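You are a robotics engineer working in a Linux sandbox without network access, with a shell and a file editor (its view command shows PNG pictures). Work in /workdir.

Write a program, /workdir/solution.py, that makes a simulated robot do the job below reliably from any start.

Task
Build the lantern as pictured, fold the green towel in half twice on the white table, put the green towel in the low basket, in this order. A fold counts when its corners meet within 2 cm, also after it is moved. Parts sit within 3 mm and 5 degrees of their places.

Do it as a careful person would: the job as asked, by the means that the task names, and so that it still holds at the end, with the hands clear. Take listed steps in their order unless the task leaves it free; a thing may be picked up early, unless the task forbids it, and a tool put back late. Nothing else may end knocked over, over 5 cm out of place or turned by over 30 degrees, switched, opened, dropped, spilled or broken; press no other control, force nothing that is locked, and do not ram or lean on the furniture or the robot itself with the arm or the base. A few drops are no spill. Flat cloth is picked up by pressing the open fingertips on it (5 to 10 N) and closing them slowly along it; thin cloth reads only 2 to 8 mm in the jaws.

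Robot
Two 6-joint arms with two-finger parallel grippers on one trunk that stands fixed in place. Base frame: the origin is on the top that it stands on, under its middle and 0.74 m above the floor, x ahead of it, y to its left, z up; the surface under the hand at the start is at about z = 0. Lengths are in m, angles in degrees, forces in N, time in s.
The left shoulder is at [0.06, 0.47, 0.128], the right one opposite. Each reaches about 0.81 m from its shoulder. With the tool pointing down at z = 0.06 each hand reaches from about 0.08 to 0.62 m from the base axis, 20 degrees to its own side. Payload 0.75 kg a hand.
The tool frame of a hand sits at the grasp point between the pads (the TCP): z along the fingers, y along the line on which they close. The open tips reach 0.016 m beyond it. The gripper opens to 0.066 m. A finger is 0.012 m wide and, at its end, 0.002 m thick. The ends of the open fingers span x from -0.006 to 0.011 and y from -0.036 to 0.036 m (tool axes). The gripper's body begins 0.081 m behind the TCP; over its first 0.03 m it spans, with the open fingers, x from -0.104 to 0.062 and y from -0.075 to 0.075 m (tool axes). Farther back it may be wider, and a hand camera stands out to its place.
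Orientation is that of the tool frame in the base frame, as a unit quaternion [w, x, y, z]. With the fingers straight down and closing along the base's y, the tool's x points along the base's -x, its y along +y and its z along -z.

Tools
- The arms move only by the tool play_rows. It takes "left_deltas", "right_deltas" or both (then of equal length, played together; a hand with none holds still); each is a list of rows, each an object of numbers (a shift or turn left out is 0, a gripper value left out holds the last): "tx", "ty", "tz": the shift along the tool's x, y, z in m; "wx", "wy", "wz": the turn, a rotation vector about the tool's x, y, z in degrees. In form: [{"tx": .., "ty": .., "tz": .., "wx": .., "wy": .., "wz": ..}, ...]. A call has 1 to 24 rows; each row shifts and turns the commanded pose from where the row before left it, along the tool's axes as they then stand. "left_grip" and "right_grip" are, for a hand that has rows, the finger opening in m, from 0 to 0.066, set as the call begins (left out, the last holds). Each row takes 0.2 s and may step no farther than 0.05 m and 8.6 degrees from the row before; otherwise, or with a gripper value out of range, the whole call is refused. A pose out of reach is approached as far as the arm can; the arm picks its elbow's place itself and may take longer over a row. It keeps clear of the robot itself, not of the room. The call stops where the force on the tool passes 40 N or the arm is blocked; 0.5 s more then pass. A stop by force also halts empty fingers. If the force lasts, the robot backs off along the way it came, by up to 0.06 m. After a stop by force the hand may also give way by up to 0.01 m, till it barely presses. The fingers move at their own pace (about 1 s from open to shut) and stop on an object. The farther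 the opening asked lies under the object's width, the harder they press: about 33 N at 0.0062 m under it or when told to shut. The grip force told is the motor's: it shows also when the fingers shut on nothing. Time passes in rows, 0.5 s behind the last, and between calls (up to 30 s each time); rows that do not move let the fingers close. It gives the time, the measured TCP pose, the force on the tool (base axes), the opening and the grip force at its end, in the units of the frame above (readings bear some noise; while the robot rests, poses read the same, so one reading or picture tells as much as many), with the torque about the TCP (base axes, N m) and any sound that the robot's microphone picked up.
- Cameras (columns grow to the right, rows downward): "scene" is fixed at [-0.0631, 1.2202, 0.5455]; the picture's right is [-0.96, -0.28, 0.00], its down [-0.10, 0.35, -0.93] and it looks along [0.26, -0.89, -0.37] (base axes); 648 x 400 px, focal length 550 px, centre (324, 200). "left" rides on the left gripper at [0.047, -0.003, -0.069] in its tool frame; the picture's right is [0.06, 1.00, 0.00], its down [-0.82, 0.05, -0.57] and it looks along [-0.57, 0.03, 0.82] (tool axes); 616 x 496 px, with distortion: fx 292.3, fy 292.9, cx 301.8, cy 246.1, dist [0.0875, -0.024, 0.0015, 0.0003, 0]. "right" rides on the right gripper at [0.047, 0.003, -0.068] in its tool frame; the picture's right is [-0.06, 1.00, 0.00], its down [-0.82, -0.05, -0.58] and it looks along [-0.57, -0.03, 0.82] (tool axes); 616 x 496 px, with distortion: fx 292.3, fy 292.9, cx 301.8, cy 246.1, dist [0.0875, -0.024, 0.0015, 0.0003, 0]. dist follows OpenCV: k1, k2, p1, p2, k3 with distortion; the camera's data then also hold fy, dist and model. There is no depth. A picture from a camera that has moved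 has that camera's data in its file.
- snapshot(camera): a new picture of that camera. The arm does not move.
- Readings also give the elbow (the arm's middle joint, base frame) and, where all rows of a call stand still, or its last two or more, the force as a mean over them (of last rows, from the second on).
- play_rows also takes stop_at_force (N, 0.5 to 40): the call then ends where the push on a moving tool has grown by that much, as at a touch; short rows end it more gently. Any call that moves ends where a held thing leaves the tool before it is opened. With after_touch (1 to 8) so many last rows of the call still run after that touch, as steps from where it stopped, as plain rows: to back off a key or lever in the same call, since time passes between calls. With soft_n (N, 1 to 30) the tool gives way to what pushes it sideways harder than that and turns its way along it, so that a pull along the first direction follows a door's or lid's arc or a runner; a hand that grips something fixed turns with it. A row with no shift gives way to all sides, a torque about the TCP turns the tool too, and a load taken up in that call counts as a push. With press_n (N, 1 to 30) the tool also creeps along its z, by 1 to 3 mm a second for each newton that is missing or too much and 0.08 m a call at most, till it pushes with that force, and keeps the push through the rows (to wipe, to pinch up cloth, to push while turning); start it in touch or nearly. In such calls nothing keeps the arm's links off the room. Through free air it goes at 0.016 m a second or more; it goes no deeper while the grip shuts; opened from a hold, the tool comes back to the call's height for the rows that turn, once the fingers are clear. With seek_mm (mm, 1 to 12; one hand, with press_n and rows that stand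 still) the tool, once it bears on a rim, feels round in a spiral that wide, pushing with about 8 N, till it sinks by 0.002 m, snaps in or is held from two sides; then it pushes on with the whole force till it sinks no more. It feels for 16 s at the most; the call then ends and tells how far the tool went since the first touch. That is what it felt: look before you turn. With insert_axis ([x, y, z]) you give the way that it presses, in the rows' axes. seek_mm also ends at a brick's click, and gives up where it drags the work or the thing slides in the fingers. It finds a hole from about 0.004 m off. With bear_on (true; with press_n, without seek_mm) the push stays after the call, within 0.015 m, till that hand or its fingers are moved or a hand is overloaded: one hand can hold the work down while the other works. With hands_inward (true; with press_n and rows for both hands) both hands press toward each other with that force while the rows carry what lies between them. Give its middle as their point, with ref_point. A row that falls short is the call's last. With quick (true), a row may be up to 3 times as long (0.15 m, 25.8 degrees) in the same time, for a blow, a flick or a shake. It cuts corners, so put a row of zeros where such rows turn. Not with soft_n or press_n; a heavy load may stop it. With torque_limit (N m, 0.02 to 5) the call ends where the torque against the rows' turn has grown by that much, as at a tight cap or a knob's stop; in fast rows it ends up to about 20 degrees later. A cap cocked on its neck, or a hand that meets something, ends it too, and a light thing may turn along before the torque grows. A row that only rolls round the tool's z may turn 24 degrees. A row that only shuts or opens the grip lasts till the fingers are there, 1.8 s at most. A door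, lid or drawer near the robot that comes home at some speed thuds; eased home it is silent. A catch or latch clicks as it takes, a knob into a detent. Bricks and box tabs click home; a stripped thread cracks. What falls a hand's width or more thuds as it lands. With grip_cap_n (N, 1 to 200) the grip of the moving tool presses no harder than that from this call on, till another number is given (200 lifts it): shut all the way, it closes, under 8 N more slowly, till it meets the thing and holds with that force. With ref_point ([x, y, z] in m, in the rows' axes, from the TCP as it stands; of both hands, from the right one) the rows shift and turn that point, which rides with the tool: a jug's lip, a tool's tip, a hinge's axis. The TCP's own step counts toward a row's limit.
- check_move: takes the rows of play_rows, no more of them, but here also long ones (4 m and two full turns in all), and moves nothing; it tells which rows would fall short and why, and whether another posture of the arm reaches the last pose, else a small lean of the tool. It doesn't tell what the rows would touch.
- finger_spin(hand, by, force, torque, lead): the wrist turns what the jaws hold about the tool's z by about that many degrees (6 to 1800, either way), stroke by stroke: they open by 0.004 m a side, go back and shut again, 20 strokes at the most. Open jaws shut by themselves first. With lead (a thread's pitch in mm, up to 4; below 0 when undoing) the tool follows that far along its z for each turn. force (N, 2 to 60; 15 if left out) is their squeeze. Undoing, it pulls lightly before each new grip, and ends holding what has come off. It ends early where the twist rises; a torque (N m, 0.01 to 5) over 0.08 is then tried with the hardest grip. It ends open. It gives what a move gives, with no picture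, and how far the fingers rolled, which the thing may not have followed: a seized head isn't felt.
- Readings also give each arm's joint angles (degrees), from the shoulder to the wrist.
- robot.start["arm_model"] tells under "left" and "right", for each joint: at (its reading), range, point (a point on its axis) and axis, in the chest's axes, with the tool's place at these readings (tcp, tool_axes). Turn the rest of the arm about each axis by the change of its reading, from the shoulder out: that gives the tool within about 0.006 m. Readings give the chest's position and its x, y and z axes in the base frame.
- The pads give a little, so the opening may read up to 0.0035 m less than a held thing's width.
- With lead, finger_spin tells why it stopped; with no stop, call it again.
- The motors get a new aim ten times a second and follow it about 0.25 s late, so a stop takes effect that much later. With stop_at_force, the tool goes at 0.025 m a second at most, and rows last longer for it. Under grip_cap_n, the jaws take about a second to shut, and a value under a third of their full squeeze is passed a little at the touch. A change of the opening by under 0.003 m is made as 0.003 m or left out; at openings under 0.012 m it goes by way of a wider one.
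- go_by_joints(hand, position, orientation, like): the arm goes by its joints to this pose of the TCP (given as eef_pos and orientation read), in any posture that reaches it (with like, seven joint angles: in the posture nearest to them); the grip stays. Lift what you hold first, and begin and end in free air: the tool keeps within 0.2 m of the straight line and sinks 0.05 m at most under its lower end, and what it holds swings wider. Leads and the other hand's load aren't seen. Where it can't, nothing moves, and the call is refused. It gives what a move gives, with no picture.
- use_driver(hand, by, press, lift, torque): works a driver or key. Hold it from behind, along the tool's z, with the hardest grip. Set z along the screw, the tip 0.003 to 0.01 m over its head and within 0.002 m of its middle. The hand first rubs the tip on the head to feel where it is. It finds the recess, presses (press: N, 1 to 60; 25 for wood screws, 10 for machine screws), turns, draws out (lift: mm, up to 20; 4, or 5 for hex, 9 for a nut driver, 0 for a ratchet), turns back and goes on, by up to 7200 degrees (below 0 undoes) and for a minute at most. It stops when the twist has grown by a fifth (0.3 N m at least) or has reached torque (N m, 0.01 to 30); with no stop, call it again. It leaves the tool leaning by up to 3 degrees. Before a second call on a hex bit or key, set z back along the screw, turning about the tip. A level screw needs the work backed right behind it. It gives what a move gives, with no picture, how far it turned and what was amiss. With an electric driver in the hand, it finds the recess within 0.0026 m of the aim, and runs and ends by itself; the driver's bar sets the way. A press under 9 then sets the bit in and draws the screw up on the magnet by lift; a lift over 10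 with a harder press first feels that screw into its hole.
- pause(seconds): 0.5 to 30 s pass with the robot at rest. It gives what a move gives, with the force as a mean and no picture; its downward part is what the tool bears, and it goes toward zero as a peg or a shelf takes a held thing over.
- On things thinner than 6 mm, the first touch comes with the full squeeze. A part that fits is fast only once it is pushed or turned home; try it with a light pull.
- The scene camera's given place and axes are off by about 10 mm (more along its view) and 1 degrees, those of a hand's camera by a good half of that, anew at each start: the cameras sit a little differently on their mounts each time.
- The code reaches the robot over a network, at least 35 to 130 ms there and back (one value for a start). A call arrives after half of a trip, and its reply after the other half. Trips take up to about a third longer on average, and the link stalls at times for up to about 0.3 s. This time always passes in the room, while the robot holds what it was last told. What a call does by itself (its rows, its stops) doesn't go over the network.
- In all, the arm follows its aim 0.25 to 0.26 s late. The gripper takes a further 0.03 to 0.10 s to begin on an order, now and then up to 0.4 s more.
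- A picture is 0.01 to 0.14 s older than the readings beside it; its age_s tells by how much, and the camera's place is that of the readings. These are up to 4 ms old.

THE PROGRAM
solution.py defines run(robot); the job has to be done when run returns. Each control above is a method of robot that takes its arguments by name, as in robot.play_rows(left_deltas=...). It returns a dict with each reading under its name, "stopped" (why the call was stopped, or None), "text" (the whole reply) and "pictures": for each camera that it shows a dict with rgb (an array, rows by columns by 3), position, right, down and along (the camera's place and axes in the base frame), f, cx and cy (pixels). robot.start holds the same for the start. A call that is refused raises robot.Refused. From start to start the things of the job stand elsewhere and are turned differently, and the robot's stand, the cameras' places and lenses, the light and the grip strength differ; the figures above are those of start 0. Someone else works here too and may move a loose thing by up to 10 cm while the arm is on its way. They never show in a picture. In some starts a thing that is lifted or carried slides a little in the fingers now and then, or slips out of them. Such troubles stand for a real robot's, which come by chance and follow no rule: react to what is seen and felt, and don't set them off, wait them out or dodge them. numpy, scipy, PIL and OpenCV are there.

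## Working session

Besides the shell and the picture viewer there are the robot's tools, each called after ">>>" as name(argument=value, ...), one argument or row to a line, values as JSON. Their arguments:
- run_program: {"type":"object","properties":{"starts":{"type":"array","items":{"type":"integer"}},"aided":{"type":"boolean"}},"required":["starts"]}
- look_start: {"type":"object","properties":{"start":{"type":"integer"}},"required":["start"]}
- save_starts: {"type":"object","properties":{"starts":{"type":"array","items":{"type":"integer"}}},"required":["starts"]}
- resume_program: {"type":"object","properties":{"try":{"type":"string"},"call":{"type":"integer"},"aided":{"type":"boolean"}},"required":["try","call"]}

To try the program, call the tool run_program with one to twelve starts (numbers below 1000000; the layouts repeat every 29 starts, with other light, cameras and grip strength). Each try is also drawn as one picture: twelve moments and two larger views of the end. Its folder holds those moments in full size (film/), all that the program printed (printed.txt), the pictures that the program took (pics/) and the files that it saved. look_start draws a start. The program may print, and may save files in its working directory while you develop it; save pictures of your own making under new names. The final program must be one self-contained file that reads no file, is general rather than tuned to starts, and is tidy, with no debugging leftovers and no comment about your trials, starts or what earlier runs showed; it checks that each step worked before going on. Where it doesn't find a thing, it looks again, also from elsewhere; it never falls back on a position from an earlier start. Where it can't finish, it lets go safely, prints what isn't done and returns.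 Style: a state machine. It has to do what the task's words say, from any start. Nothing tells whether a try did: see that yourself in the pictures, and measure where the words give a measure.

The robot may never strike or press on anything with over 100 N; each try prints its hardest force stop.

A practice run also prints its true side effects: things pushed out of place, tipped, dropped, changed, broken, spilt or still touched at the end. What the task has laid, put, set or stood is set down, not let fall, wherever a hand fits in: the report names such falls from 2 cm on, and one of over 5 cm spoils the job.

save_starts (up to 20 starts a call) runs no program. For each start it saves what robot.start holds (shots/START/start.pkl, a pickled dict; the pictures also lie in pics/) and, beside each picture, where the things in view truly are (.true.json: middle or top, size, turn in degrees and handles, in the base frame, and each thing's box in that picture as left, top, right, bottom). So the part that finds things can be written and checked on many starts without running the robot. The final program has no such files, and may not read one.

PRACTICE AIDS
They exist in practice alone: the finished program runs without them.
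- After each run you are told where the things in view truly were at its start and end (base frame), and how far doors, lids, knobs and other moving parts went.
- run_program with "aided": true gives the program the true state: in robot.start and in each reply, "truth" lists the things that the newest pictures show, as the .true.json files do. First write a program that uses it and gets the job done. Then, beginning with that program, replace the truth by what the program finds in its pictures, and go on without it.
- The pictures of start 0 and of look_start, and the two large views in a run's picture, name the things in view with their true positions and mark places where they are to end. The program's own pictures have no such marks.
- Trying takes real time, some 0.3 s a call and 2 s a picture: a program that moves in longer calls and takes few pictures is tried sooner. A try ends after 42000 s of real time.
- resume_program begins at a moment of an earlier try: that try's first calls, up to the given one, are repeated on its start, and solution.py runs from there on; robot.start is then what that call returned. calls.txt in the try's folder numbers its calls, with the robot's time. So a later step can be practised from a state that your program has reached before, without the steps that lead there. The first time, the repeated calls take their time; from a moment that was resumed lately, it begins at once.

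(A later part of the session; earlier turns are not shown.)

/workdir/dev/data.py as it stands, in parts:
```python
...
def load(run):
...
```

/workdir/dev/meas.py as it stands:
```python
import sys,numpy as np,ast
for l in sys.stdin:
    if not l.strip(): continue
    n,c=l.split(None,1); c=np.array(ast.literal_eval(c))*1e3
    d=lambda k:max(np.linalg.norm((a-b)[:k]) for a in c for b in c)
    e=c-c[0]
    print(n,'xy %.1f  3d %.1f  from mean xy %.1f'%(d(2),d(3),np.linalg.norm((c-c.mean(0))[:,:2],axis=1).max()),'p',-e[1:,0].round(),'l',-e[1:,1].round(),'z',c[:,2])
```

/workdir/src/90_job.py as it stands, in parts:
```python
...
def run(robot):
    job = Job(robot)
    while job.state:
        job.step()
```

>>> run_program(
  starts=[372,373,374,375,376,377,378,379,380,381,382,383],
)

```text
start 372: the program ran to its end; ended at 660 s after 393 calls; force stops 0; side effects: none; picture: runs/202_start372/film.png
truly, at the start (base frame, m): lantern foot middle [0.192, 0.168, 0.015], turned -65.0 degrees; lantern cup middle [0.369, 0.345, 0.007], turned 60.0 degrees; lantern tealight middle [0.128, 0.282, 0.009], turned -21.0 degrees; lantern glass middle [0.461, 0.279, 0.035], turned 0.0 degrees; lantern band middle [0.237, 0.439, 0.008], turned 59.0 degrees; lantern crown middle [0.489, 0.186, 0.013], turned -71.0 degrees; green towel middle [0.331, -0.11, 0.004], its own corners [[0.196, -0.343, 0.003], [0.338, -0.219, 0.008], [0.451, 0.131, 0.003], [0.363, -0.051, 0.008]], 81% lying open; white table top [0.35, -0.1, 0.0], turned -90.0 degrees; low basket top [0.384, -0.467, 0.004], turned -91.0 degrees; leaflet middle [0.655, -0.106, 0.133], turned -93.0 degrees; laundry powder box middle [0.7, 0.25, 0.118], turned -90.0 degrees; low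 basket middle [0.384, -0.467, 0.034], turned -91.0 degrees
truly, at the end (base frame, m): lantern foot middle [0.429, 0.44, 0.015], turned -34.0 degrees; lantern glass middle [0.43, 0.44, 0.059], turned -10.0 degrees; lantern band middle [0.43, 0.44, 0.032], turned 62.0 degrees; lantern crown middle [0.429, 0.441, 0.1], turned -71.0 degrees; green towel middle [0.379, -0.46, 0.017], its own corners [[0.293, -0.38, 0.007], [0.271, -0.388, 0.007], [0.266, -0.398, 0.018], [0.276, -0.397, 0.026]], 26% lying open; white table top [0.35, -0.1, 0.0], turned -90.0 degrees; low basket top [0.384, -0.467, 0.004], turned -91.0 degrees; low basket middle [0.384, -0.467, 0.034], turned -91.0 degrees; parts bin middle [0.395, -0.66, 0.063], turned -90.0 degrees; lid middle [0.7, -0.45, 0.249], turned -90.0 degrees; parts bin middle [0.65, 0.46, 0.063], turned -90.0 degrees; fabric softener middle [0.7, -0.45, 0.132], turned -90.0 degrees
truly, parts that move: washing machine start button slides from 0 (shut) to 2 (open) mm: -0 at the start, -0 to -0 on the way, -0 at the end
even_side: the fingers find nothing to rest on
Done.

start 373: the program ran to its end; ended at 750 s after 447 calls; force stops 0; side effects: none; picture: runs/202_start373/film.png
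truly, at the start (base frame, m): lantern foot middle [0.134, 0.111, 0.015], turned 167.0 degrees; lantern cup middle [0.119, 0.276, 0.007], turned 29.0 degrees; lantern tealight middle [0.248, 0.256, 0.009], turned -6.0 degrees; lantern glass middle [0.459, 0.257, 0.035], turned -156.0 degrees; lantern band middle [0.44, 0.422, 0.008], turned 60.0 degrees; lantern crown middle [0.312, 0.145, 0.013], turned -166.0 degrees; green towel middle [0.36, -0.116, 0.004], its own corners [[0.228, -0.35, 0.003], [0.368, -0.225, 0.008], [0.476, 0.127, 0.003], [0.391, -0.057, 0.008]], 81% lying open; white table top [0.35, -0.1, 0.0], turned -90.0 degrees; low basket top [0.382, -0.455, 0.004], turned -92.0 degrees; leaflet middle [0.637, -0.079, 0.133], turned -87.0 degrees; laundry powder box middle [0.7, 0.25, 0.118], turned -90.0 degrees; low basket middle [0.382, -0.455, 0.034], turned -92.0 degrees; parts bin middle [0.65, 0.46, 0.063], turned -90.0 degrees
truly, at the end (base frame, m): lantern foot middle [0.309, 0.402, 0.015], turned -140.0 degrees; lantern glass middle [0.31, 0.403, 0.059], turned -135.0 degrees; lantern band middle [0.31, 0.404, 0.032], turned 80.0 degrees; lantern crown middle [0.309, 0.403, 0.1], turned -126.0 degrees; green towel middle [0.374, -0.442, 0.016], its own corners [[0.268, -0.375, 0.007], [0.26, -0.376, 0.011], [0.261, -0.389, 0.017], [0.275, -0.362, 0.015]], 27% lying open; white table top [0.35, -0.1, 0.0], turned -90.0 degrees; low basket top [0.382, -0.455, 0.004], turned -92.0 degrees; low basket middle [0.382, -0.455, 0.034], turned -92.0 degrees; parts bin middle [0.395, -0.66, 0.063], turned -90.0 degrees; lid middle [0.7, -0.45, 0.249], turned -90.0 degrees; washing machine start button middle [0.213, 0.745, 0.021], slid to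 -0.0 (shut 0.0, open 0.002); parts bin middle [0.65, 0.46, 0.063], turned -90.0 degrees; fabric softener middle [0.7, -0.45, 0.132], turned -90.0 degrees
truly, parts that move: washing machine start button slides from 0 (shut) to 2 (open) mm: -0 at the start, -0 to -0 on the way, -0 at the end; washing machine power button slides from 0 (shut) to 2 (open) mm: -0 at the start, -0 to -0 on the way, -0 at the end
place_foot: stopped in row 8 (left hand): the held thing left the tool
place_foot: the foot has been moved
Done.

start 374: the program ran to its end; ended at 709 s after 428 calls; force stops 0; side effects: none; picture: runs/202_start374/film.png
truly, at the start (base frame, m): lantern foot middle [0.25, 0.51, 0.015], turned 92.0 degrees; lantern cup middle [0.288, 0.637, 0.007], turned 18.0 degrees; lantern tealight middle [0.455, 0.516, 0.009], turned 28.0 degrees; lantern glass middle [0.413, 0.386, 0.035], turned -54.0 degrees; lantern band middle [0.353, 0.486, 0.008], turned -2.0 degrees; lantern crown middle [0.24, 0.386, 0.013], turned 20.0 degrees; green towel middle [0.371, 0.088, 0.004], its own corners [[0.238, -0.146, 0.003], [0.378, -0.021, 0.008], [0.489, 0.33, 0.003], [0.402, 0.147, 0.008]], 81% lying open; white table top [0.35, 0.1, 0.0], turned -90.0 degrees; low basket top [0.35, -0.254, 0.004], turned -90.0 degrees; low basket middle [0.35, -0.254, 0.034], turned -90.0 degrees; laundry powder box middle [0.7, 0.45, 0.118], turned -90.0 degrees; leaflet middle [0.662, 0.057, 0.133], turned -89.0 degrees
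truly, at the end (base frame, m): lantern foot middle [0.398, 0.62, 0.015], turned 102.0 degrees; lantern glass middle [0.398, 0.62, 0.059], turned -9.0 degrees; lantern band middle [0.399, 0.621, 0.032], turned 14.0 degrees; lantern crown middle [0.398, 0.62, 0.1], turned 70.0 degrees; green towel middle [0.344, -0.245, 0.016], its own corners [[0.227, -0.188, 0.007], [0.222, -0.201, 0.013], [0.223, -0.196, 0.019], [0.234, -0.184, 0.023]], 27% lying open; white table top [0.35, 0.1, 0.0], turned -90.0 degrees; low basket top [0.35, -0.254, 0.004], turned -90.0 degrees; parts bin middle [0.395, -0.46, 0.063], turned -90.0 degrees; low basket middle [0.35, -0.254, 0.034], turned -90.0 degrees; parts bin middle [0.65, -0.46, 0.063], turned -90.0 degrees; lid middle [0.7, -0.25, 0.249], turned -90.0 degrees; laundry powder box middle [0.7, 0.45, 0.118], turned -90.0 degrees
Done.

start 375: the program ran to its end; ended at 748 s after 431 calls; force stops 0; side effects: none; picture: runs/202_start375/film.png
truly, at the start (base frame, m): lantern foot middle [0.14, 0.176, 0.015], turned -114.0 degrees; lantern cup middle [0.246, 0.407, 0.007], turned -132.0 degrees; lantern tealight middle [0.393, 0.273, 0.009], turned -175.0 degrees; lantern glass middle [0.471, 0.173, 0.035], turned -94.0 degrees; lantern crown middle [0.375, 0.352, 0.013], turned -119.0 degrees; green towel middle [0.306, -0.111, 0.004], its own corners [[0.189, -0.354, 0.003], [0.321, -0.22, 0.008], [0.408, 0.138, 0.003], [0.334, -0.051, 0.008]], 81% lying open; white table top [0.35, -0.1, 0.0], turned -90.0 degrees; low basket top [0.377, -0.461, 0.004], turned -90.0 degrees; leaflet middle [0.639, -0.081, 0.133], turned -93.0 degrees; laundry powder box middle [0.7, 0.25, 0.118], turned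 -90.0 degrees; low basket middle [0.377, -0.461, 0.034], turned -90.0 degrees; parts bin middle [0.65, 0.46, 0.063], turned -90.0 degrees
truly, at the end (base frame, m): lantern foot middle [0.441, 0.454, 0.015], turned -93.0 degrees; lantern glass middle [0.442, 0.453, 0.059], turned -84.0 degrees; lantern band middle [0.442, 0.454, 0.032], turned -130.0 degrees; lantern crown middle [0.441, 0.453, 0.1], turned -128.0 degrees; green towel middle [0.374, -0.45, 0.016], its own corners [[0.264, -0.386, 0.007], [0.258, -0.387, 0.013], [0.258, -0.394, 0.018], [0.264, -0.385, 0.024]], 27% lying open; white table top [0.35, -0.1, 0.0], turned -90.0 degrees; low basket top [0.377, -0.461, 0.004], turned -90.0 degrees; low basket middle [0.377, -0.461, 0.034], turned -90.0 degrees; parts bin middle [0.395, -0.66, 0.063], turned -90.0 degrees; lid middle [0.7, -0.45, 0.249], turned -90.0 degrees; parts bin middle [0.65, 0.46, 0.063], turned -90.0 degrees; fabric softener middle [0.7, -0.45, 0.132], turned -90.0 degrees
truly, parts that move: washing machine start button slides from 0 (shut) to 2 (open) mm: -0 at the start, -0 to -0 on the way, -0 at the end
check_part: the tealight does not sit in its place
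Done.

start 376: the program ran to its end; ended at 707 s after 394 calls; force stops 0; side effects: none; picture: runs/202_start376/film.png
truly, at the start (base frame, m): lantern foot middle [0.198, 0.095, 0.015], turned -130.0 degrees; lantern cup middle [0.166, 0.304, 0.007], turned 25.0 degrees; lantern tealight middle [0.39, 0.308, 0.009], turned 101.0 degrees; lantern glass middle [0.399, 0.39, 0.035], turned -9.0 degrees; lantern band middle [0.545, 0.275, 0.008], turned -8.0 degrees; lantern crown middle [0.272, 0.411, 0.013], turned 103.0 degrees; green towel middle [0.371, -0.112, 0.004], its own corners [[0.238, -0.346, 0.003], [0.378, -0.221, 0.008], [0.489, 0.13, 0.003], [0.402, -0.053, 0.008]], 81% lying open; white table top [0.35, -0.1, 0.0], turned -90.0 degrees; low basket top [0.39, -0.456, 0.004], turned -88.0 degrees; leaflet middle [0.65, -0.078, 0.133], turned -91.0 degrees; laundry powder box middle [0.7, 0.25, 0.118], turned -90.0 degrees; low basket middle [0.39, -0.456, 0.034], turned -88.0 degrees
truly, at the end (base frame, m): lantern foot middle [0.466, 0.479, 0.015], turned -150.0 degrees; lantern glass middle [0.466, 0.48, 0.059], turned -89.0 degrees; lantern band middle [0.466, 0.48, 0.032], turned -38.0 degrees; lantern crown middle [0.467, 0.479, 0.1], turned 23.0 degrees; green towel middle [0.386, -0.452, 0.016], its own corners [[0.274, -0.4, 0.007], [0.267, -0.394, 0.015], [0.265, -0.392, 0.021], [0.274, -0.394, 0.026]], 27% lying open; white table top [0.35, -0.1, 0.0], turned -90.0 degrees; low basket top [0.39, -0.456, 0.004], turned -88.0 degrees; low basket middle [0.39, -0.456, 0.034], turned -88.0 degrees; parts bin middle [0.395, -0.66, 0.063], turned -90.0 degrees; lid middle [0.7, -0.45, 0.249], turned -90.0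 degrees; parts bin middle [0.65, 0.46, 0.063], turned -90.0 degrees; fabric softener middle [0.7, -0.45, 0.132], turned -90.0 degrees
truly, parts that move: washing machine start button slides from 0 (shut) to 2 (open) mm: -0 at the start, -0 to -0 on the way, -0 at the end
pick_part: stopped in row 4 (left hand): the held thing left the tool
Done.

start 377: the program ran to its end; ended at 727 s after 415 calls; force stops 0; side effects: none; picture: runs/202_start377/film.png
truly, at the start (base frame, m): lantern foot middle [0.202, 0.163, 0.015], turned 112.0 degrees; lantern cup middle [0.057, 0.283, 0.007], turned -40.0 degrees; lantern tealight middle [0.357, 0.383, 0.009], turned 27.0 degrees; lantern glass middle [0.532, 0.204, 0.035], turned 68.0 degrees; lantern band middle [0.513, 0.323, 0.008], turned -103.0 degrees; lantern crown middle [0.386, 0.216, 0.013], turned -1.0 degrees; green towel middle [0.397, -0.118, 0.004], its own corners [[0.275, -0.356, 0.003], [0.409, -0.228, 0.008], [0.504, 0.129, 0.003], [0.426, -0.058, 0.008]], 81% lying open; white table top [0.35, -0.1, 0.0], turned -90.0 degrees; low basket top [0.383, -0.454, 0.004], turned -89.0 degrees; leaflet middle [0.645, -0.074, 0.133], turned -91.0 degrees; laundry powder box middle [0.7, 0.25, 0.118], turned -90.0 degrees; low basket middle [0.383, -0.454, 0.034], turned -89.0 degrees; parts bin middle [0.65, 0.46, 0.063], turned -90.0 degrees
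truly, at the end (base frame, m): lantern foot middle [0.436, 0.451, 0.015], turned 130.0 degrees; lantern glass middle [0.436, 0.453, 0.059], turned 37.0 degrees; lantern band middle [0.436, 0.452, 0.032], turned -70.0 degrees; lantern crown middle [0.436, 0.453, 0.1], turned -11.0 degrees; green towel middle [0.386, -0.441, 0.016], its own corners [[0.277, -0.381, 0.007], [0.273, -0.377, 0.013], [0.275, -0.375, 0.018], [0.279, -0.369, 0.023]], 27% lying open; white table top [0.35, -0.1, 0.0], turned -90.0 degrees; low basket top [0.383, -0.454, 0.004], turned -89.0 degrees; low basket middle [0.383, -0.454, 0.034], turned -89.0 degrees; parts bin middle [0.395, -0.66, 0.063], turned -90.0 degrees; parts bin middle [0.65, 0.46, 0.063], turned -90.0 degrees; fabric softener middle [0.7, -0.45, 0.132], turned -90.0 degrees
truly, parts that move: washing machine start button slides from 0 (shut) to 2 (open) mm: -0 at the start, -0 to -0 on the way, -0 at the end
pick_part: a finger has come down on the glass
pick_part: the band has been moved
pick_part: the fingers have missed the band
Done.

start 378: the program ran to its end; ended at 663 s after 386 calls; force stops 0; side effects: none; picture: runs/202_start378/film.png
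truly, at the start (base frame, m): lantern foot middle [0.278, 0.164, 0.015], turned -119.0 degrees; lantern cup middle [0.156, 0.237, 0.007], turned 17.0 degrees; lantern tealight middle [0.168, 0.359, 0.009], turned 9.0 degrees; lantern glass middle [0.491, 0.194, 0.035], turned 159.0 degrees; lantern band middle [0.36, 0.308, 0.008], turned 86.0 degrees; lantern crown middle [0.021, 0.215, 0.013], turned 52.0 degrees; green towel middle [0.391, -0.103, 0.004], its own corners [[0.258, -0.337, 0.003], [0.399, -0.212, 0.008], [0.509, 0.139, 0.003], [0.422, -0.044, 0.008]], 81% lying open; white table top [0.35, -0.1, 0.0], turned -90.0 degrees; low basket top [0.365, -0.463, 0.004], turned -88.0 degrees; leaflet middle [0.645, -0.083, 0.133], turned -91.0 degrees; low basket middle [0.365, -0.463, 0.034], turned -88.0 degrees; laundry powder box middle [0.7, 0.25, 0.118], turned -90.0 degrees
truly, at the end (base frame, m): lantern foot middle [0.331, 0.428, 0.015], turned -68.0 degrees; lantern glass middle [0.332, 0.427, 0.059], turned 169.0 degrees; lantern band middle [0.331, 0.428, 0.032], turned 121.0 degrees; lantern crown middle [0.332, 0.428, 0.1], turned 142.0 degrees; green towel middle [0.359, -0.452, 0.017], its own corners [[0.25, -0.382, 0.007], [0.248, -0.384, 0.012], [0.252, -0.379, 0.018], [0.256, -0.377, 0.024]], 27% lying open; white table top [0.35, -0.1, 0.0], turned -90.0 degrees; low basket top [0.365, -0.463, 0.004], turned -88.0 degrees; low basket middle [0.365, -0.463, 0.034], turned -88.0 degrees; parts bin middle [0.395, -0.66, 0.063], turned -90.0 degrees; lid middle [0.7, -0.45, 0.249], turned -90.0 degrees; parts bin middle [0.65, 0.46, 0.063], turned -90.0 degrees; fabric softener middle [0.7, -0.45, 0.132], turned -90.0 degrees
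truly, parts that move: washing machine start button slides from 0 (shut) to 2 (open) mm: -0 at the start, -0 to -0 on the way, -0 at the end
Done.

start 379: the program ran to its end; ended at 746 s after 453 calls; force stops 0; side effects: none; picture: runs/202_start379/film.png
truly, at the start (base frame, m): lantern foot middle [0.176, 0.268, 0.015], turned -8.0 degrees; lantern cup middle [0.418, 0.376, 0.007], turned -84.0 degrees; lantern tealight middle [0.264, 0.118, 0.009], turned -103.0 degrees; lantern glass middle [0.32, 0.317, 0.035], turned 168.0 degrees; lantern band middle [0.5, 0.286, 0.008], turned 100.0 degrees; lantern crown middle [0.319, 0.463, 0.013], turned -140.0 degrees; green towel middle [0.327, -0.092, 0.004], its own corners [[0.229, -0.343, 0.003], [0.35, -0.199, 0.008], [0.409, 0.164, 0.003], [0.349, -0.029, 0.008]], 81% lying open; white table top [0.35, -0.1, 0.0], turned -90.0 degrees; low basket top [0.388, -0.462, 0.004], turned -91.0 degrees; leaflet middle [0.625, -0.094, 0.133], turned -92.0 degrees; low basket middle [0.388, -0.462, 0.034], turned -91.0 degrees; laundry powder box middle [0.7, 0.25, 0.118], turned -90.0 degrees
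truly, at the end (base frame, m): lantern foot middle [0.453, 0.481, 0.015], turned -19.0 degrees; lantern glass middle [0.453, 0.482, 0.059], turned 106.0 degrees; lantern band middle [0.453, 0.482, 0.032], turned 56.0 degrees; lantern crown middle [0.452, 0.482, 0.1], turned 131.0 degrees; green towel middle [0.379, -0.455, 0.016], its own corners [[0.266, -0.404, 0.007], [0.261, -0.396, 0.013], [0.259, -0.401, 0.018], [0.267, -0.395, 0.025]], 28% lying open; white table top [0.35, -0.1, 0.0], turned -90.0 degrees; low basket top [0.388, -0.462, 0.004], turned -91.0 degrees; low basket middle [0.388, -0.462, 0.034], turned -91.0 degrees; parts bin middle [0.395, -0.66, 0.063], turned -90.0 degrees; lid middle [0.7, -0.45, 0.249], turned -90.0 degrees; parts bin middle [0.65, 0.46, 0.063], turned -90.0 degrees; washing machine start button middle [0.214, 0.745, 0.021], slid to -0.0 (shut 0.0, open 0.002); fabric softener middle [0.7, -0.45, 0.132], turned -90.0 degrees
truly, parts that move: washing machine start button slides from 0 (shut) to 2 (open) mm: -0 at the start, -0 to -0 on the way, -0 at the end
place_foot: the foot has been moved
Done.

start 380: the program ran to its end; ended at 709 s after 402 calls; force stops 0; side effects: none; picture: runs/202_start380/film.png
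truly, at the start (base frame, m): lantern foot middle [0.16, 0.188, 0.015], turned -140.0 degrees; lantern cup middle [0.196, 0.399, 0.007], turned -122.0 degrees; lantern tealight middle [0.301, 0.423, 0.009], turned 57.0 degrees; lantern glass middle [0.573, 0.171, 0.035], turned -159.0 degrees; lantern band middle [0.435, 0.295, 0.008], turned 22.0 degrees; lantern crown middle [0.373, 0.164, 0.013], turned -96.0 degrees; green towel middle [0.371, -0.112, 0.004], its own corners [[0.238, -0.346, 0.003], [0.378, -0.221, 0.008], [0.489, 0.13, 0.003], [0.402, -0.053, 0.008]], 81% lying open; white table top [0.35, -0.1, 0.0], turned -90.0 degrees; low basket top [0.398, -0.463, 0.004], turned -91.0 degrees; leaflet middle [0.647, -0.104, 0.133], turned -94.0 degrees; laundry powder box middle [0.7, 0.25, 0.118], turned -90.0 degrees; low basket middle [0.398, -0.463, 0.034], turned -91.0 degrees; parts bin middle [0.65, 0.46, 0.063], turned -90.0 degrees
truly, at the end (base frame, m): lantern foot middle [0.408, 0.42, 0.015], turned -83.0 degrees; lantern glass middle [0.409, 0.42, 0.059], turned -129.0 degrees; lantern band middle [0.408, 0.42, 0.032], turned 35.0 degrees; lantern crown middle [0.409, 0.42, 0.1], turned -54.0 degrees; green towel middle [0.403, -0.455, 0.017], its own corners [[0.3, -0.384, 0.007], [0.293, -0.383, 0.013], [0.295, -0.38, 0.019], [0.305, -0.379, 0.024]], 27% lying open; white table top [0.35, -0.1, 0.0], turned -90.0 degrees; low basket top [0.398, -0.463, 0.004], turned -91.0 degrees; low basket middle [0.398, -0.463, 0.034], turned -91.0 degrees; parts bin middle [0.395, -0.66, 0.063], turned -90.0 degrees; parts bin middle [0.65, 0.46, 0.063], turned -90.0 degrees; washing machine start button middle [0.213, 0.745, 0.021], slid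 to -0.0 (shut 0.0, open 0.002); fabric softener middle [0.7, -0.45, 0.132], turned -90.0 degrees
truly, parts that move: washing machine start button slides from 0 (shut) to 2 (open) mm: -0 at the start, -0 to -0 on the way, -0 at the end
place_foot: stopped in row 4 (left hand): the held thing left the tool
pick_part: a finger has come down on the glass
Done.

start 381: the program ran to its end; ended at 750 s after 458 calls; force stops 0; side effects: none; picture: runs/202_start381/film.png
truly, at the start (base frame, m): lantern foot middle [0.289, 0.175, 0.015], turned -179.0 degrees; lantern cup middle [0.455, 0.324, 0.007], turned 58.0 degrees; lantern tealight middle [0.44, 0.204, 0.009], turned 66.0 degrees; lantern glass middle [0.55, 0.311, 0.035], turned 105.0 degrees; lantern crown middle [0.239, 0.35, 0.013], turned -5.0 degrees; green towel middle [0.405, -0.105, 0.004], its own corners [[0.269, -0.337, 0.003], [0.411, -0.214, 0.008], [0.526, 0.136, 0.003], [0.437, -0.046, 0.008]], 81% lying open; white table top [0.35, -0.1, 0.0], turned -90.0 degrees; low basket top [0.455, -0.468, 0.004], turned -91.0 degrees; leaflet middle [0.66, -0.116, 0.133], turned -89.0 degrees; laundry powder box middle [0.7, 0.25, 0.118], turned -90.0 degrees; low basket middle [0.455, -0.468, 0.034], turned -91.0 degrees; parts bin middle [0.65, 0.46, 0.063], turned -90.0 degrees
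truly, at the end (base frame, m): lantern foot middle [0.333, 0.427, 0.015], turned -129.0 degrees; lantern glass middle [0.334, 0.428, 0.059], turned 104.0 degrees; lantern band middle [0.334, 0.428, 0.032], turned -175.0 degrees; lantern crown middle [0.334, 0.428, 0.1], turned -16.0 degrees; green towel middle [0.436, -0.464, 0.016], its own corners [[0.328, -0.414, 0.007], [0.319, -0.409, 0.012], [0.308, -0.421, 0.013], [0.32, -0.412, 0.024]], 27% lying open; white table top [0.35, -0.1, 0.0], turned -90.0 degrees; low basket top [0.455, -0.468, 0.004], turned -91.0 degrees; low basket middle [0.455, -0.468, 0.034], turned -91.0 degrees; parts bin middle [0.395, -0.66, 0.063], turned -90.0 degrees; lid middle [0.7, -0.45, 0.249], turned -90.0 degrees; parts bin middle [0.65, 0.46, 0.063], turned -90.0 degrees; fabric softener middle [0.7, -0.45, 0.132], turned -90.0 degrees
truly, parts that move: washing machine start button slides from 0 (shut) to 2 (open) mm: -0 at the start, -0 to -0 on the way, -0 at the end
pick_part: the cup has been moved
check_part: the tealight does not sit in its place
even_end: the fingers find nothing to rest on
Done.

start 382: the program ran to its end; ended at 743 s after 409 calls; force stops 0; side effects: none; picture: runs/202_start382/film.png
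truly, at the start (base frame, m): lantern foot middle [0.224, 0.239, 0.015], turned 168.0 degrees; lantern cup middle [0.195, 0.448, 0.007], turned 112.0 degrees; lantern tealight middle [0.483, 0.372, 0.009], turned -81.0 degrees; lantern glass middle [0.462, 0.284, 0.035], turned 114.0 degrees; lantern band middle [0.557, 0.319, 0.008], turned -179.0 degrees; lantern crown middle [0.346, 0.543, 0.013], turned 6.0 degrees; green towel middle [0.371, -0.012, 0.004], its own corners [[0.237, -0.246, 0.003], [0.378, -0.121, 0.008], [0.489, 0.23, 0.003], [0.402, 0.047, 0.008]], 81% lying open; white table top [0.35, 0.0, 0.0], turned -90.0 degrees; low basket top [0.383, -0.358, 0.004], turned -89.0 degrees; laundry powder box middle [0.7, 0.35, 0.118], turned -90.0 degrees; leaflet middle [0.64, -0.022, 0.133], turned -95.0 degrees; parts bin middle [0.65, 0.56, 0.063], turned -90.0 degrees; low basket middle [0.383, -0.358, 0.034], turned -89.0 degrees
truly, at the end (base frame, m): lantern foot middle [0.461, 0.51, 0.015], turned -42.0 degrees; lantern glass middle [0.461, 0.51, 0.059], turned -126.0 degrees; lantern band middle [0.462, 0.51, 0.032], turned 107.0 degrees; lantern crown middle [0.461, 0.511, 0.1], turned 77.0 degrees; green towel middle [0.387, -0.345, 0.017], its own corners [[0.275, -0.289, 0.007], [0.268, -0.296, 0.01], [0.27, -0.288, 0.018], [0.275, -0.281, 0.022]], 27% lying open; white table top [0.35, 0.0, 0.0], turned -90.0 degrees; low basket top [0.383, -0.358, 0.004], turned -89.0 degrees; low basket middle [0.383, -0.358, 0.034], turned -89.0 degrees; parts bin middle [0.395, -0.56, 0.063], turned -90.0 degrees; lid middle [0.7, -0.35, 0.249], turned -90.0 degrees; fabric softener middle [0.7, -0.35, 0.132], turned -90.0 degrees; laundry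 powder box middle [0.703, 0.349, 0.118], turned -88.0 degrees
truly, parts that move: washing machine start button slides from 0 (shut) to 2 (open) mm: -0 at the start, -0 to -0 on the way, -0 at the end
pick_part: the fingers have missed the band
Done.

start 383: the program ran to its end; ended at 715 s after 438 calls; force stops 0; side effects: none; picture: runs/202_start383/film.png
truly, at the start (base frame, m): lantern foot middle [0.349, 0.246, 0.015], turned 161.0 degrees; lantern cup middle [0.263, 0.349, 0.007], turned 180.0 degrees; lantern tealight middle [0.229, 0.44, 0.009], turned -58.0 degrees; lantern glass middle [0.45, 0.497, 0.035], turned 28.0 degrees; lantern band middle [0.503, 0.371, 0.008], turned 5.0 degrees; lantern crown middle [0.37, 0.379, 0.013], turned -78.0 degrees; green towel middle [0.371, -0.062, 0.004], its own corners [[0.238, -0.296, 0.003], [0.378, -0.171, 0.008], [0.489, 0.18, 0.003], [0.402, -0.003, 0.008]], 81% lying open; white table top [0.35, -0.05, 0.0], turned -90.0 degrees; low basket top [0.432, -0.413, 0.004], turned -90.0 degrees; leaflet middle [0.635, -0.053, 0.133], turned -92.0 degrees; low basket middle [0.432, -0.413, 0.034], turned -90.0 degrees; laundry powder box middle [0.7, 0.3, 0.118], turned -90.0 degrees
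truly, at the end (base frame, m): lantern foot middle [0.328, 0.49, 0.015], turned -165.0 degrees; lantern glass middle [0.329, 0.491, 0.059], turned -2.0 degrees; lantern band middle [0.33, 0.491, 0.032], turned 94.0 degrees; lantern crown middle [0.329, 0.49, 0.1], turned -48.0 degrees; green towel middle [0.42, -0.399, 0.016], its own corners [[0.316, -0.336, 0.007], [0.311, -0.338, 0.012], [0.297, -0.336, 0.013], [0.309, -0.328, 0.023]], 28% lying open; white table top [0.35, -0.05, 0.0], turned -90.0 degrees; low basket top [0.432, -0.413, 0.004], turned -90.0 degrees; low basket middle [0.432, -0.413, 0.034], turned -90.0 degrees; parts bin middle [0.395, -0.61, 0.063], turned -90.0 degrees; parts bin middle [0.65, 0.51, 0.063], turned -90.0 degrees; fabric softener middle [0.7, -0.4, 0.132], turned -90.0 degrees; laundry powder box middle [0.7, 0.3, 0.118], turned -90.0 degrees
truly, parts that move: washing machine start button slides from 0 (shut) to 2 (open) mm: -0 at the start, -0 to -0 on the way, -0 at the end
even_end: the fingers find nothing to rest on
Done.
```

```bash
cd /workdir && python3 dev/meas.py <<'E'
372 [[0.293, -0.38, 0.007], [0.271, -0.388, 0.007], [0.266, -0.398, 0.018], [0.276, -0.397, 0.026]]
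373 [[0.268, -0.375, 0.007], [0.26, -0.376, 0.011], [0.261, -0.389, 0.017], [0.275, -0.362, 0.015]]
374 [[0.227, -0.188, 0.007], [0.222, -0.201, 0.013], [0.223, -0.196, 0.019], [0.234, -0.184, 0.023]]
375 [[0.264, -0.386, 0.007], [0.258, -0.387, 0.013], [0.258, -0.394, 0.018], [0.264, -0.385, 0.024]]
376 [[0.274, -0.4, 0.007], [0.267, -0.394, 0.015], [0.265, -0.392, 0.021], [0.274, -0.394, 0.026]]
377 [[0.277, -0.381, 0.007], [0.273, -0.377, 0.013], [0.275, -0.375, 0.018], [0.279, -0.369, 0.023]]
378 [[0.25, -0.382, 0.007], [0.248, -0.384, 0.012], [0.252, -0.379, 0.018], [0.256, -0.377, 0.024]]
379 [[0.266, -0.404, 0.007], [0.261, -0.396, 0.013], [0.259, -0.401, 0.018], [0.267, -0.395, 0.025]]
380 [[0.3, -0.384, 0.007], [0.293, -0.383, 0.013], [0.295, -0.38, 0.019], [0.305, -0.379, 0.024]]
381 [[0.328, -0.414, 0.007], [0.319, -0.409, 0.012], [0.308, -0.421, 0.013], [0.32, -0.412, 0.024]]
382 [[0.275, -0.289, 0.007], [0.268, -0.296, 0.01], [0.27, -0.288, 0.018], [0.275, -0.281, 0.022]]
383 [[0.316, -0.336, 0.007], [0.311, -0.338, 0.012], [0.297, -0.336, 0.013], [0.309, -0.328, 0.023]]
E
cat > dev/t_seq.py <<'E'
import glob,json,sys
for r in sys.argv[2:]:
    d='/workdir/runs/'+r
    fs=sorted(glob.glob(d+'/pics/*t.json'))[2:]
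    snaps=[l.split() for l in open(d+'/calls.txt') if 'snapshot' in l]
    print(r,'; '.join('%s c%s z%d'%(f.split('/')[-1][:5],s[0],json.load(open(f))['position'][2]*100) for f,s in list(zip(fs,snaps))[-int(sys.argv[1]):]))
E
python3 dev/t_seq.py 30 202_start372 202_start373 202_start381 202_start383
```

```text
372 xy 32.4  3d 34.3  from mean xy 19.7 p [22. 27. 17.] l [ 8. 18. 17.] z [ 7.  7. 18. 26.]
373 xy 30.4  3d 30.5  from mean xy 16.2 p [ 8.  7. -7.] l [  1.  14. -13.] z [ 7. 11. 17. 15.]
374 xy 20.8  3d 23.1  from mean xy 11.1 p [ 5.  4. -7.] l [13.  8. -4.] z [ 7. 13. 19. 23.]
375 xy 10.8  3d 17.0  from mean xy 6.7 p [ 6.  6. -0.] l [ 1.  8. -1.] z [ 7. 13. 18. 24.]
376 xy 12.0  3d 19.9  from mean xy 6.4 p [ 7.  9. -0.] l [-6. -8. -6.] z [ 7. 15. 21. 26.]
377 xy 12.2  3d 20.1  from mean xy 7.2 p [ 4.  2. -2.] l [ -4.  -6. -12.] z [ 7. 13. 18. 23.]
378 xy 10.6  3d 18.7  from mean xy 5.7 p [ 2. -2. -6.] l [ 2. -3. -5.] z [ 7. 12. 18. 24.]
379 xy 10.0  3d 20.1  from mean xy 5.7 p [ 5.  7. -1.] l [-8. -3. -9.] z [ 7. 13. 18. 25.]
380 xy 12.6  3d 18.4  from mean xy 7.2 p [ 7.  5. -5.] l [-1. -4. -5.] z [ 7. 13. 19. 24.]
381 xy 21.2  3d 22.0  from mean xy 12.8 p [ 9. 20.  8.] l [-5.  7. -2.] z [ 7. 12. 13. 24.]
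382 xy 16.6  3d 20.4  from mean xy 8.5 p [ 7.  5. -0.] l [ 7. -1. -8.] z [ 7. 10. 18. 22.]
383 xy 19.0  3d 19.9  from mean xy 11.3 p [ 5. 19.  7.] l [ 2. -0. -8.] z [ 7. 12. 13. 23.]
202_start372 285_l c247 z33; 288_r c250 z32; 291_r c252 z16; 305_l c266 z16; 317_r c277 z19; 318_l c278 z19; 325_l c284 z33; 328_r c287 z32; 331_l c290 z33; 333_r c292 z16; 335_l c294 z17; 338_l c297 z16; 353_l c311 z28; 358_l c316 z33; 361_l c318 z33; 363_l c320 z17; 366_r c323 z16; 367_r c324 z16; 383_r c339 z16; 384_r c340 z16; 386_r c342 z15; 387_r c343 z15; 400_r c356 z16; 419_r c374 z20; 423_r c377 z41; 425_r c379 z41; 431_r c385 z31; 433_r c387 z31; 435_r c389 z16; 436_r c390 z16
202_start373 346_l c304 z30; 349_r c307 z31; 352_l c310 z30; 354_r c312 z16; 357_l c314 z15; 360_l c317 z16; 377_l c333 z29; 382_l c338 z30; 384_l c340 z30; 386_l c342 z15; 391_r c346 z16; 392_r c347 z16; 406_r c361 z15; 407_r c362 z15; 423_r c377 z15; 424_r c378 z15; 426_r c380 z16; 427_r c381 z16; 429_r c383 z16; 445_r c398 z20; 448_r c401 z40; 450_r c403 z40; 457_r c410 z31; 459_r c412 z31; 462_r c414 z16; 463_r c415 z15; 476_r c428 z15; 477_r c429 z15; 491_r c443 z15; 492_r c444 z16
202_start381 365_r c323 z19; 366_l c324 z19; 373_l c330 z31; 376_r c333 z31; 378_r c335 z31; 381_r c338 z16; 383_l c340 z15; 387_l c343 z16; 401_l c357 z29; 407_l c362 z31; 409_l c364 z31; 412_r c367 z31; 416_l c371 z16; 420_r c375 z15; 421_r c376 z15; 435_r c389 z15; 436_r c390 z15; 438_r c392 z15; 453_r c406 z20; 456_r c409 z40; 458_r c411 z40; 460_r c413 z40; 467_r c419 z31; 469_r c421 z31; 471_r c423 z15; 472_r c424 z15; 487_r c439 z15; 488_r c440 z15; 504_r c455 z15; 505_r c456 z15
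202_start383 330_l c288 z32; 333_r c291 z32; 337_l c294 z32; 340_r c297 z32; 343_r c300 z16; 345_l c302 z16; 348_l c305 z16; 362_l c318 z29; 367_l c323 z32; 369_l c325 z32; 372_l c327 z16; 375_r c330 z16; 376_r c331 z16; 396_r c350 z15; 397_r c351 z15; 410_r c364 z15; 411_r c365 z15; 413_r c367 z16; 429_r c382 z20; 432_r c385 z40; 434_r c387 z40; 437_r c389 z41; 444_r c396 z32; 446_r c398 z32; 448_r c400 z15; 449_r c401 z15; 466_r c417 z15; 467_r c418 z15; 483_r c434 z15; 484_r c435 z15
```

```bash
cd /workdir && cat > dev/pc.py <<'E'
import sys,glob,cv2,numpy as np
cols,k=int(sys.argv[1]),float(sys.argv[2]); ims=[]
for a in sys.argv[3:]:
    if '_' in a: run=a; continue
    im=cv2.rotate(cv2.imread(glob.glob('/workdir/runs/%s/pics/%03d_*.png'%(run,int(a)))[0]),cv2.ROTATE_180)[120:,90:530]; im=cv2.resize(im,None,fx=k,fy=k,interpolation=cv2.INTER_AREA)
    im=np.uint8(np.clip(im*(225/np.percentile(im,95)),0,255)); cv2.putText(im,run[-3:]+':'+a,(4,16),0,0.5,(0,255,255),1); ims.append(im)
ims+=[ims[0]*0]*(-len(ims)%cols); cv2.imwrite('/workdir/out/m.png',np.vstack([np.hstack(ims[i:i+cols]) for i in range(0,len(ims),cols)]))
E
python3 dev/pc.py 6 0.68 202_start372 333 335 353 363 400 435 202_start373 354 357 377 386 429 462 202_start381 381 383 401 416 438 471 202_start383 343 345 362 372 413 448
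```

```text
(no output)
```

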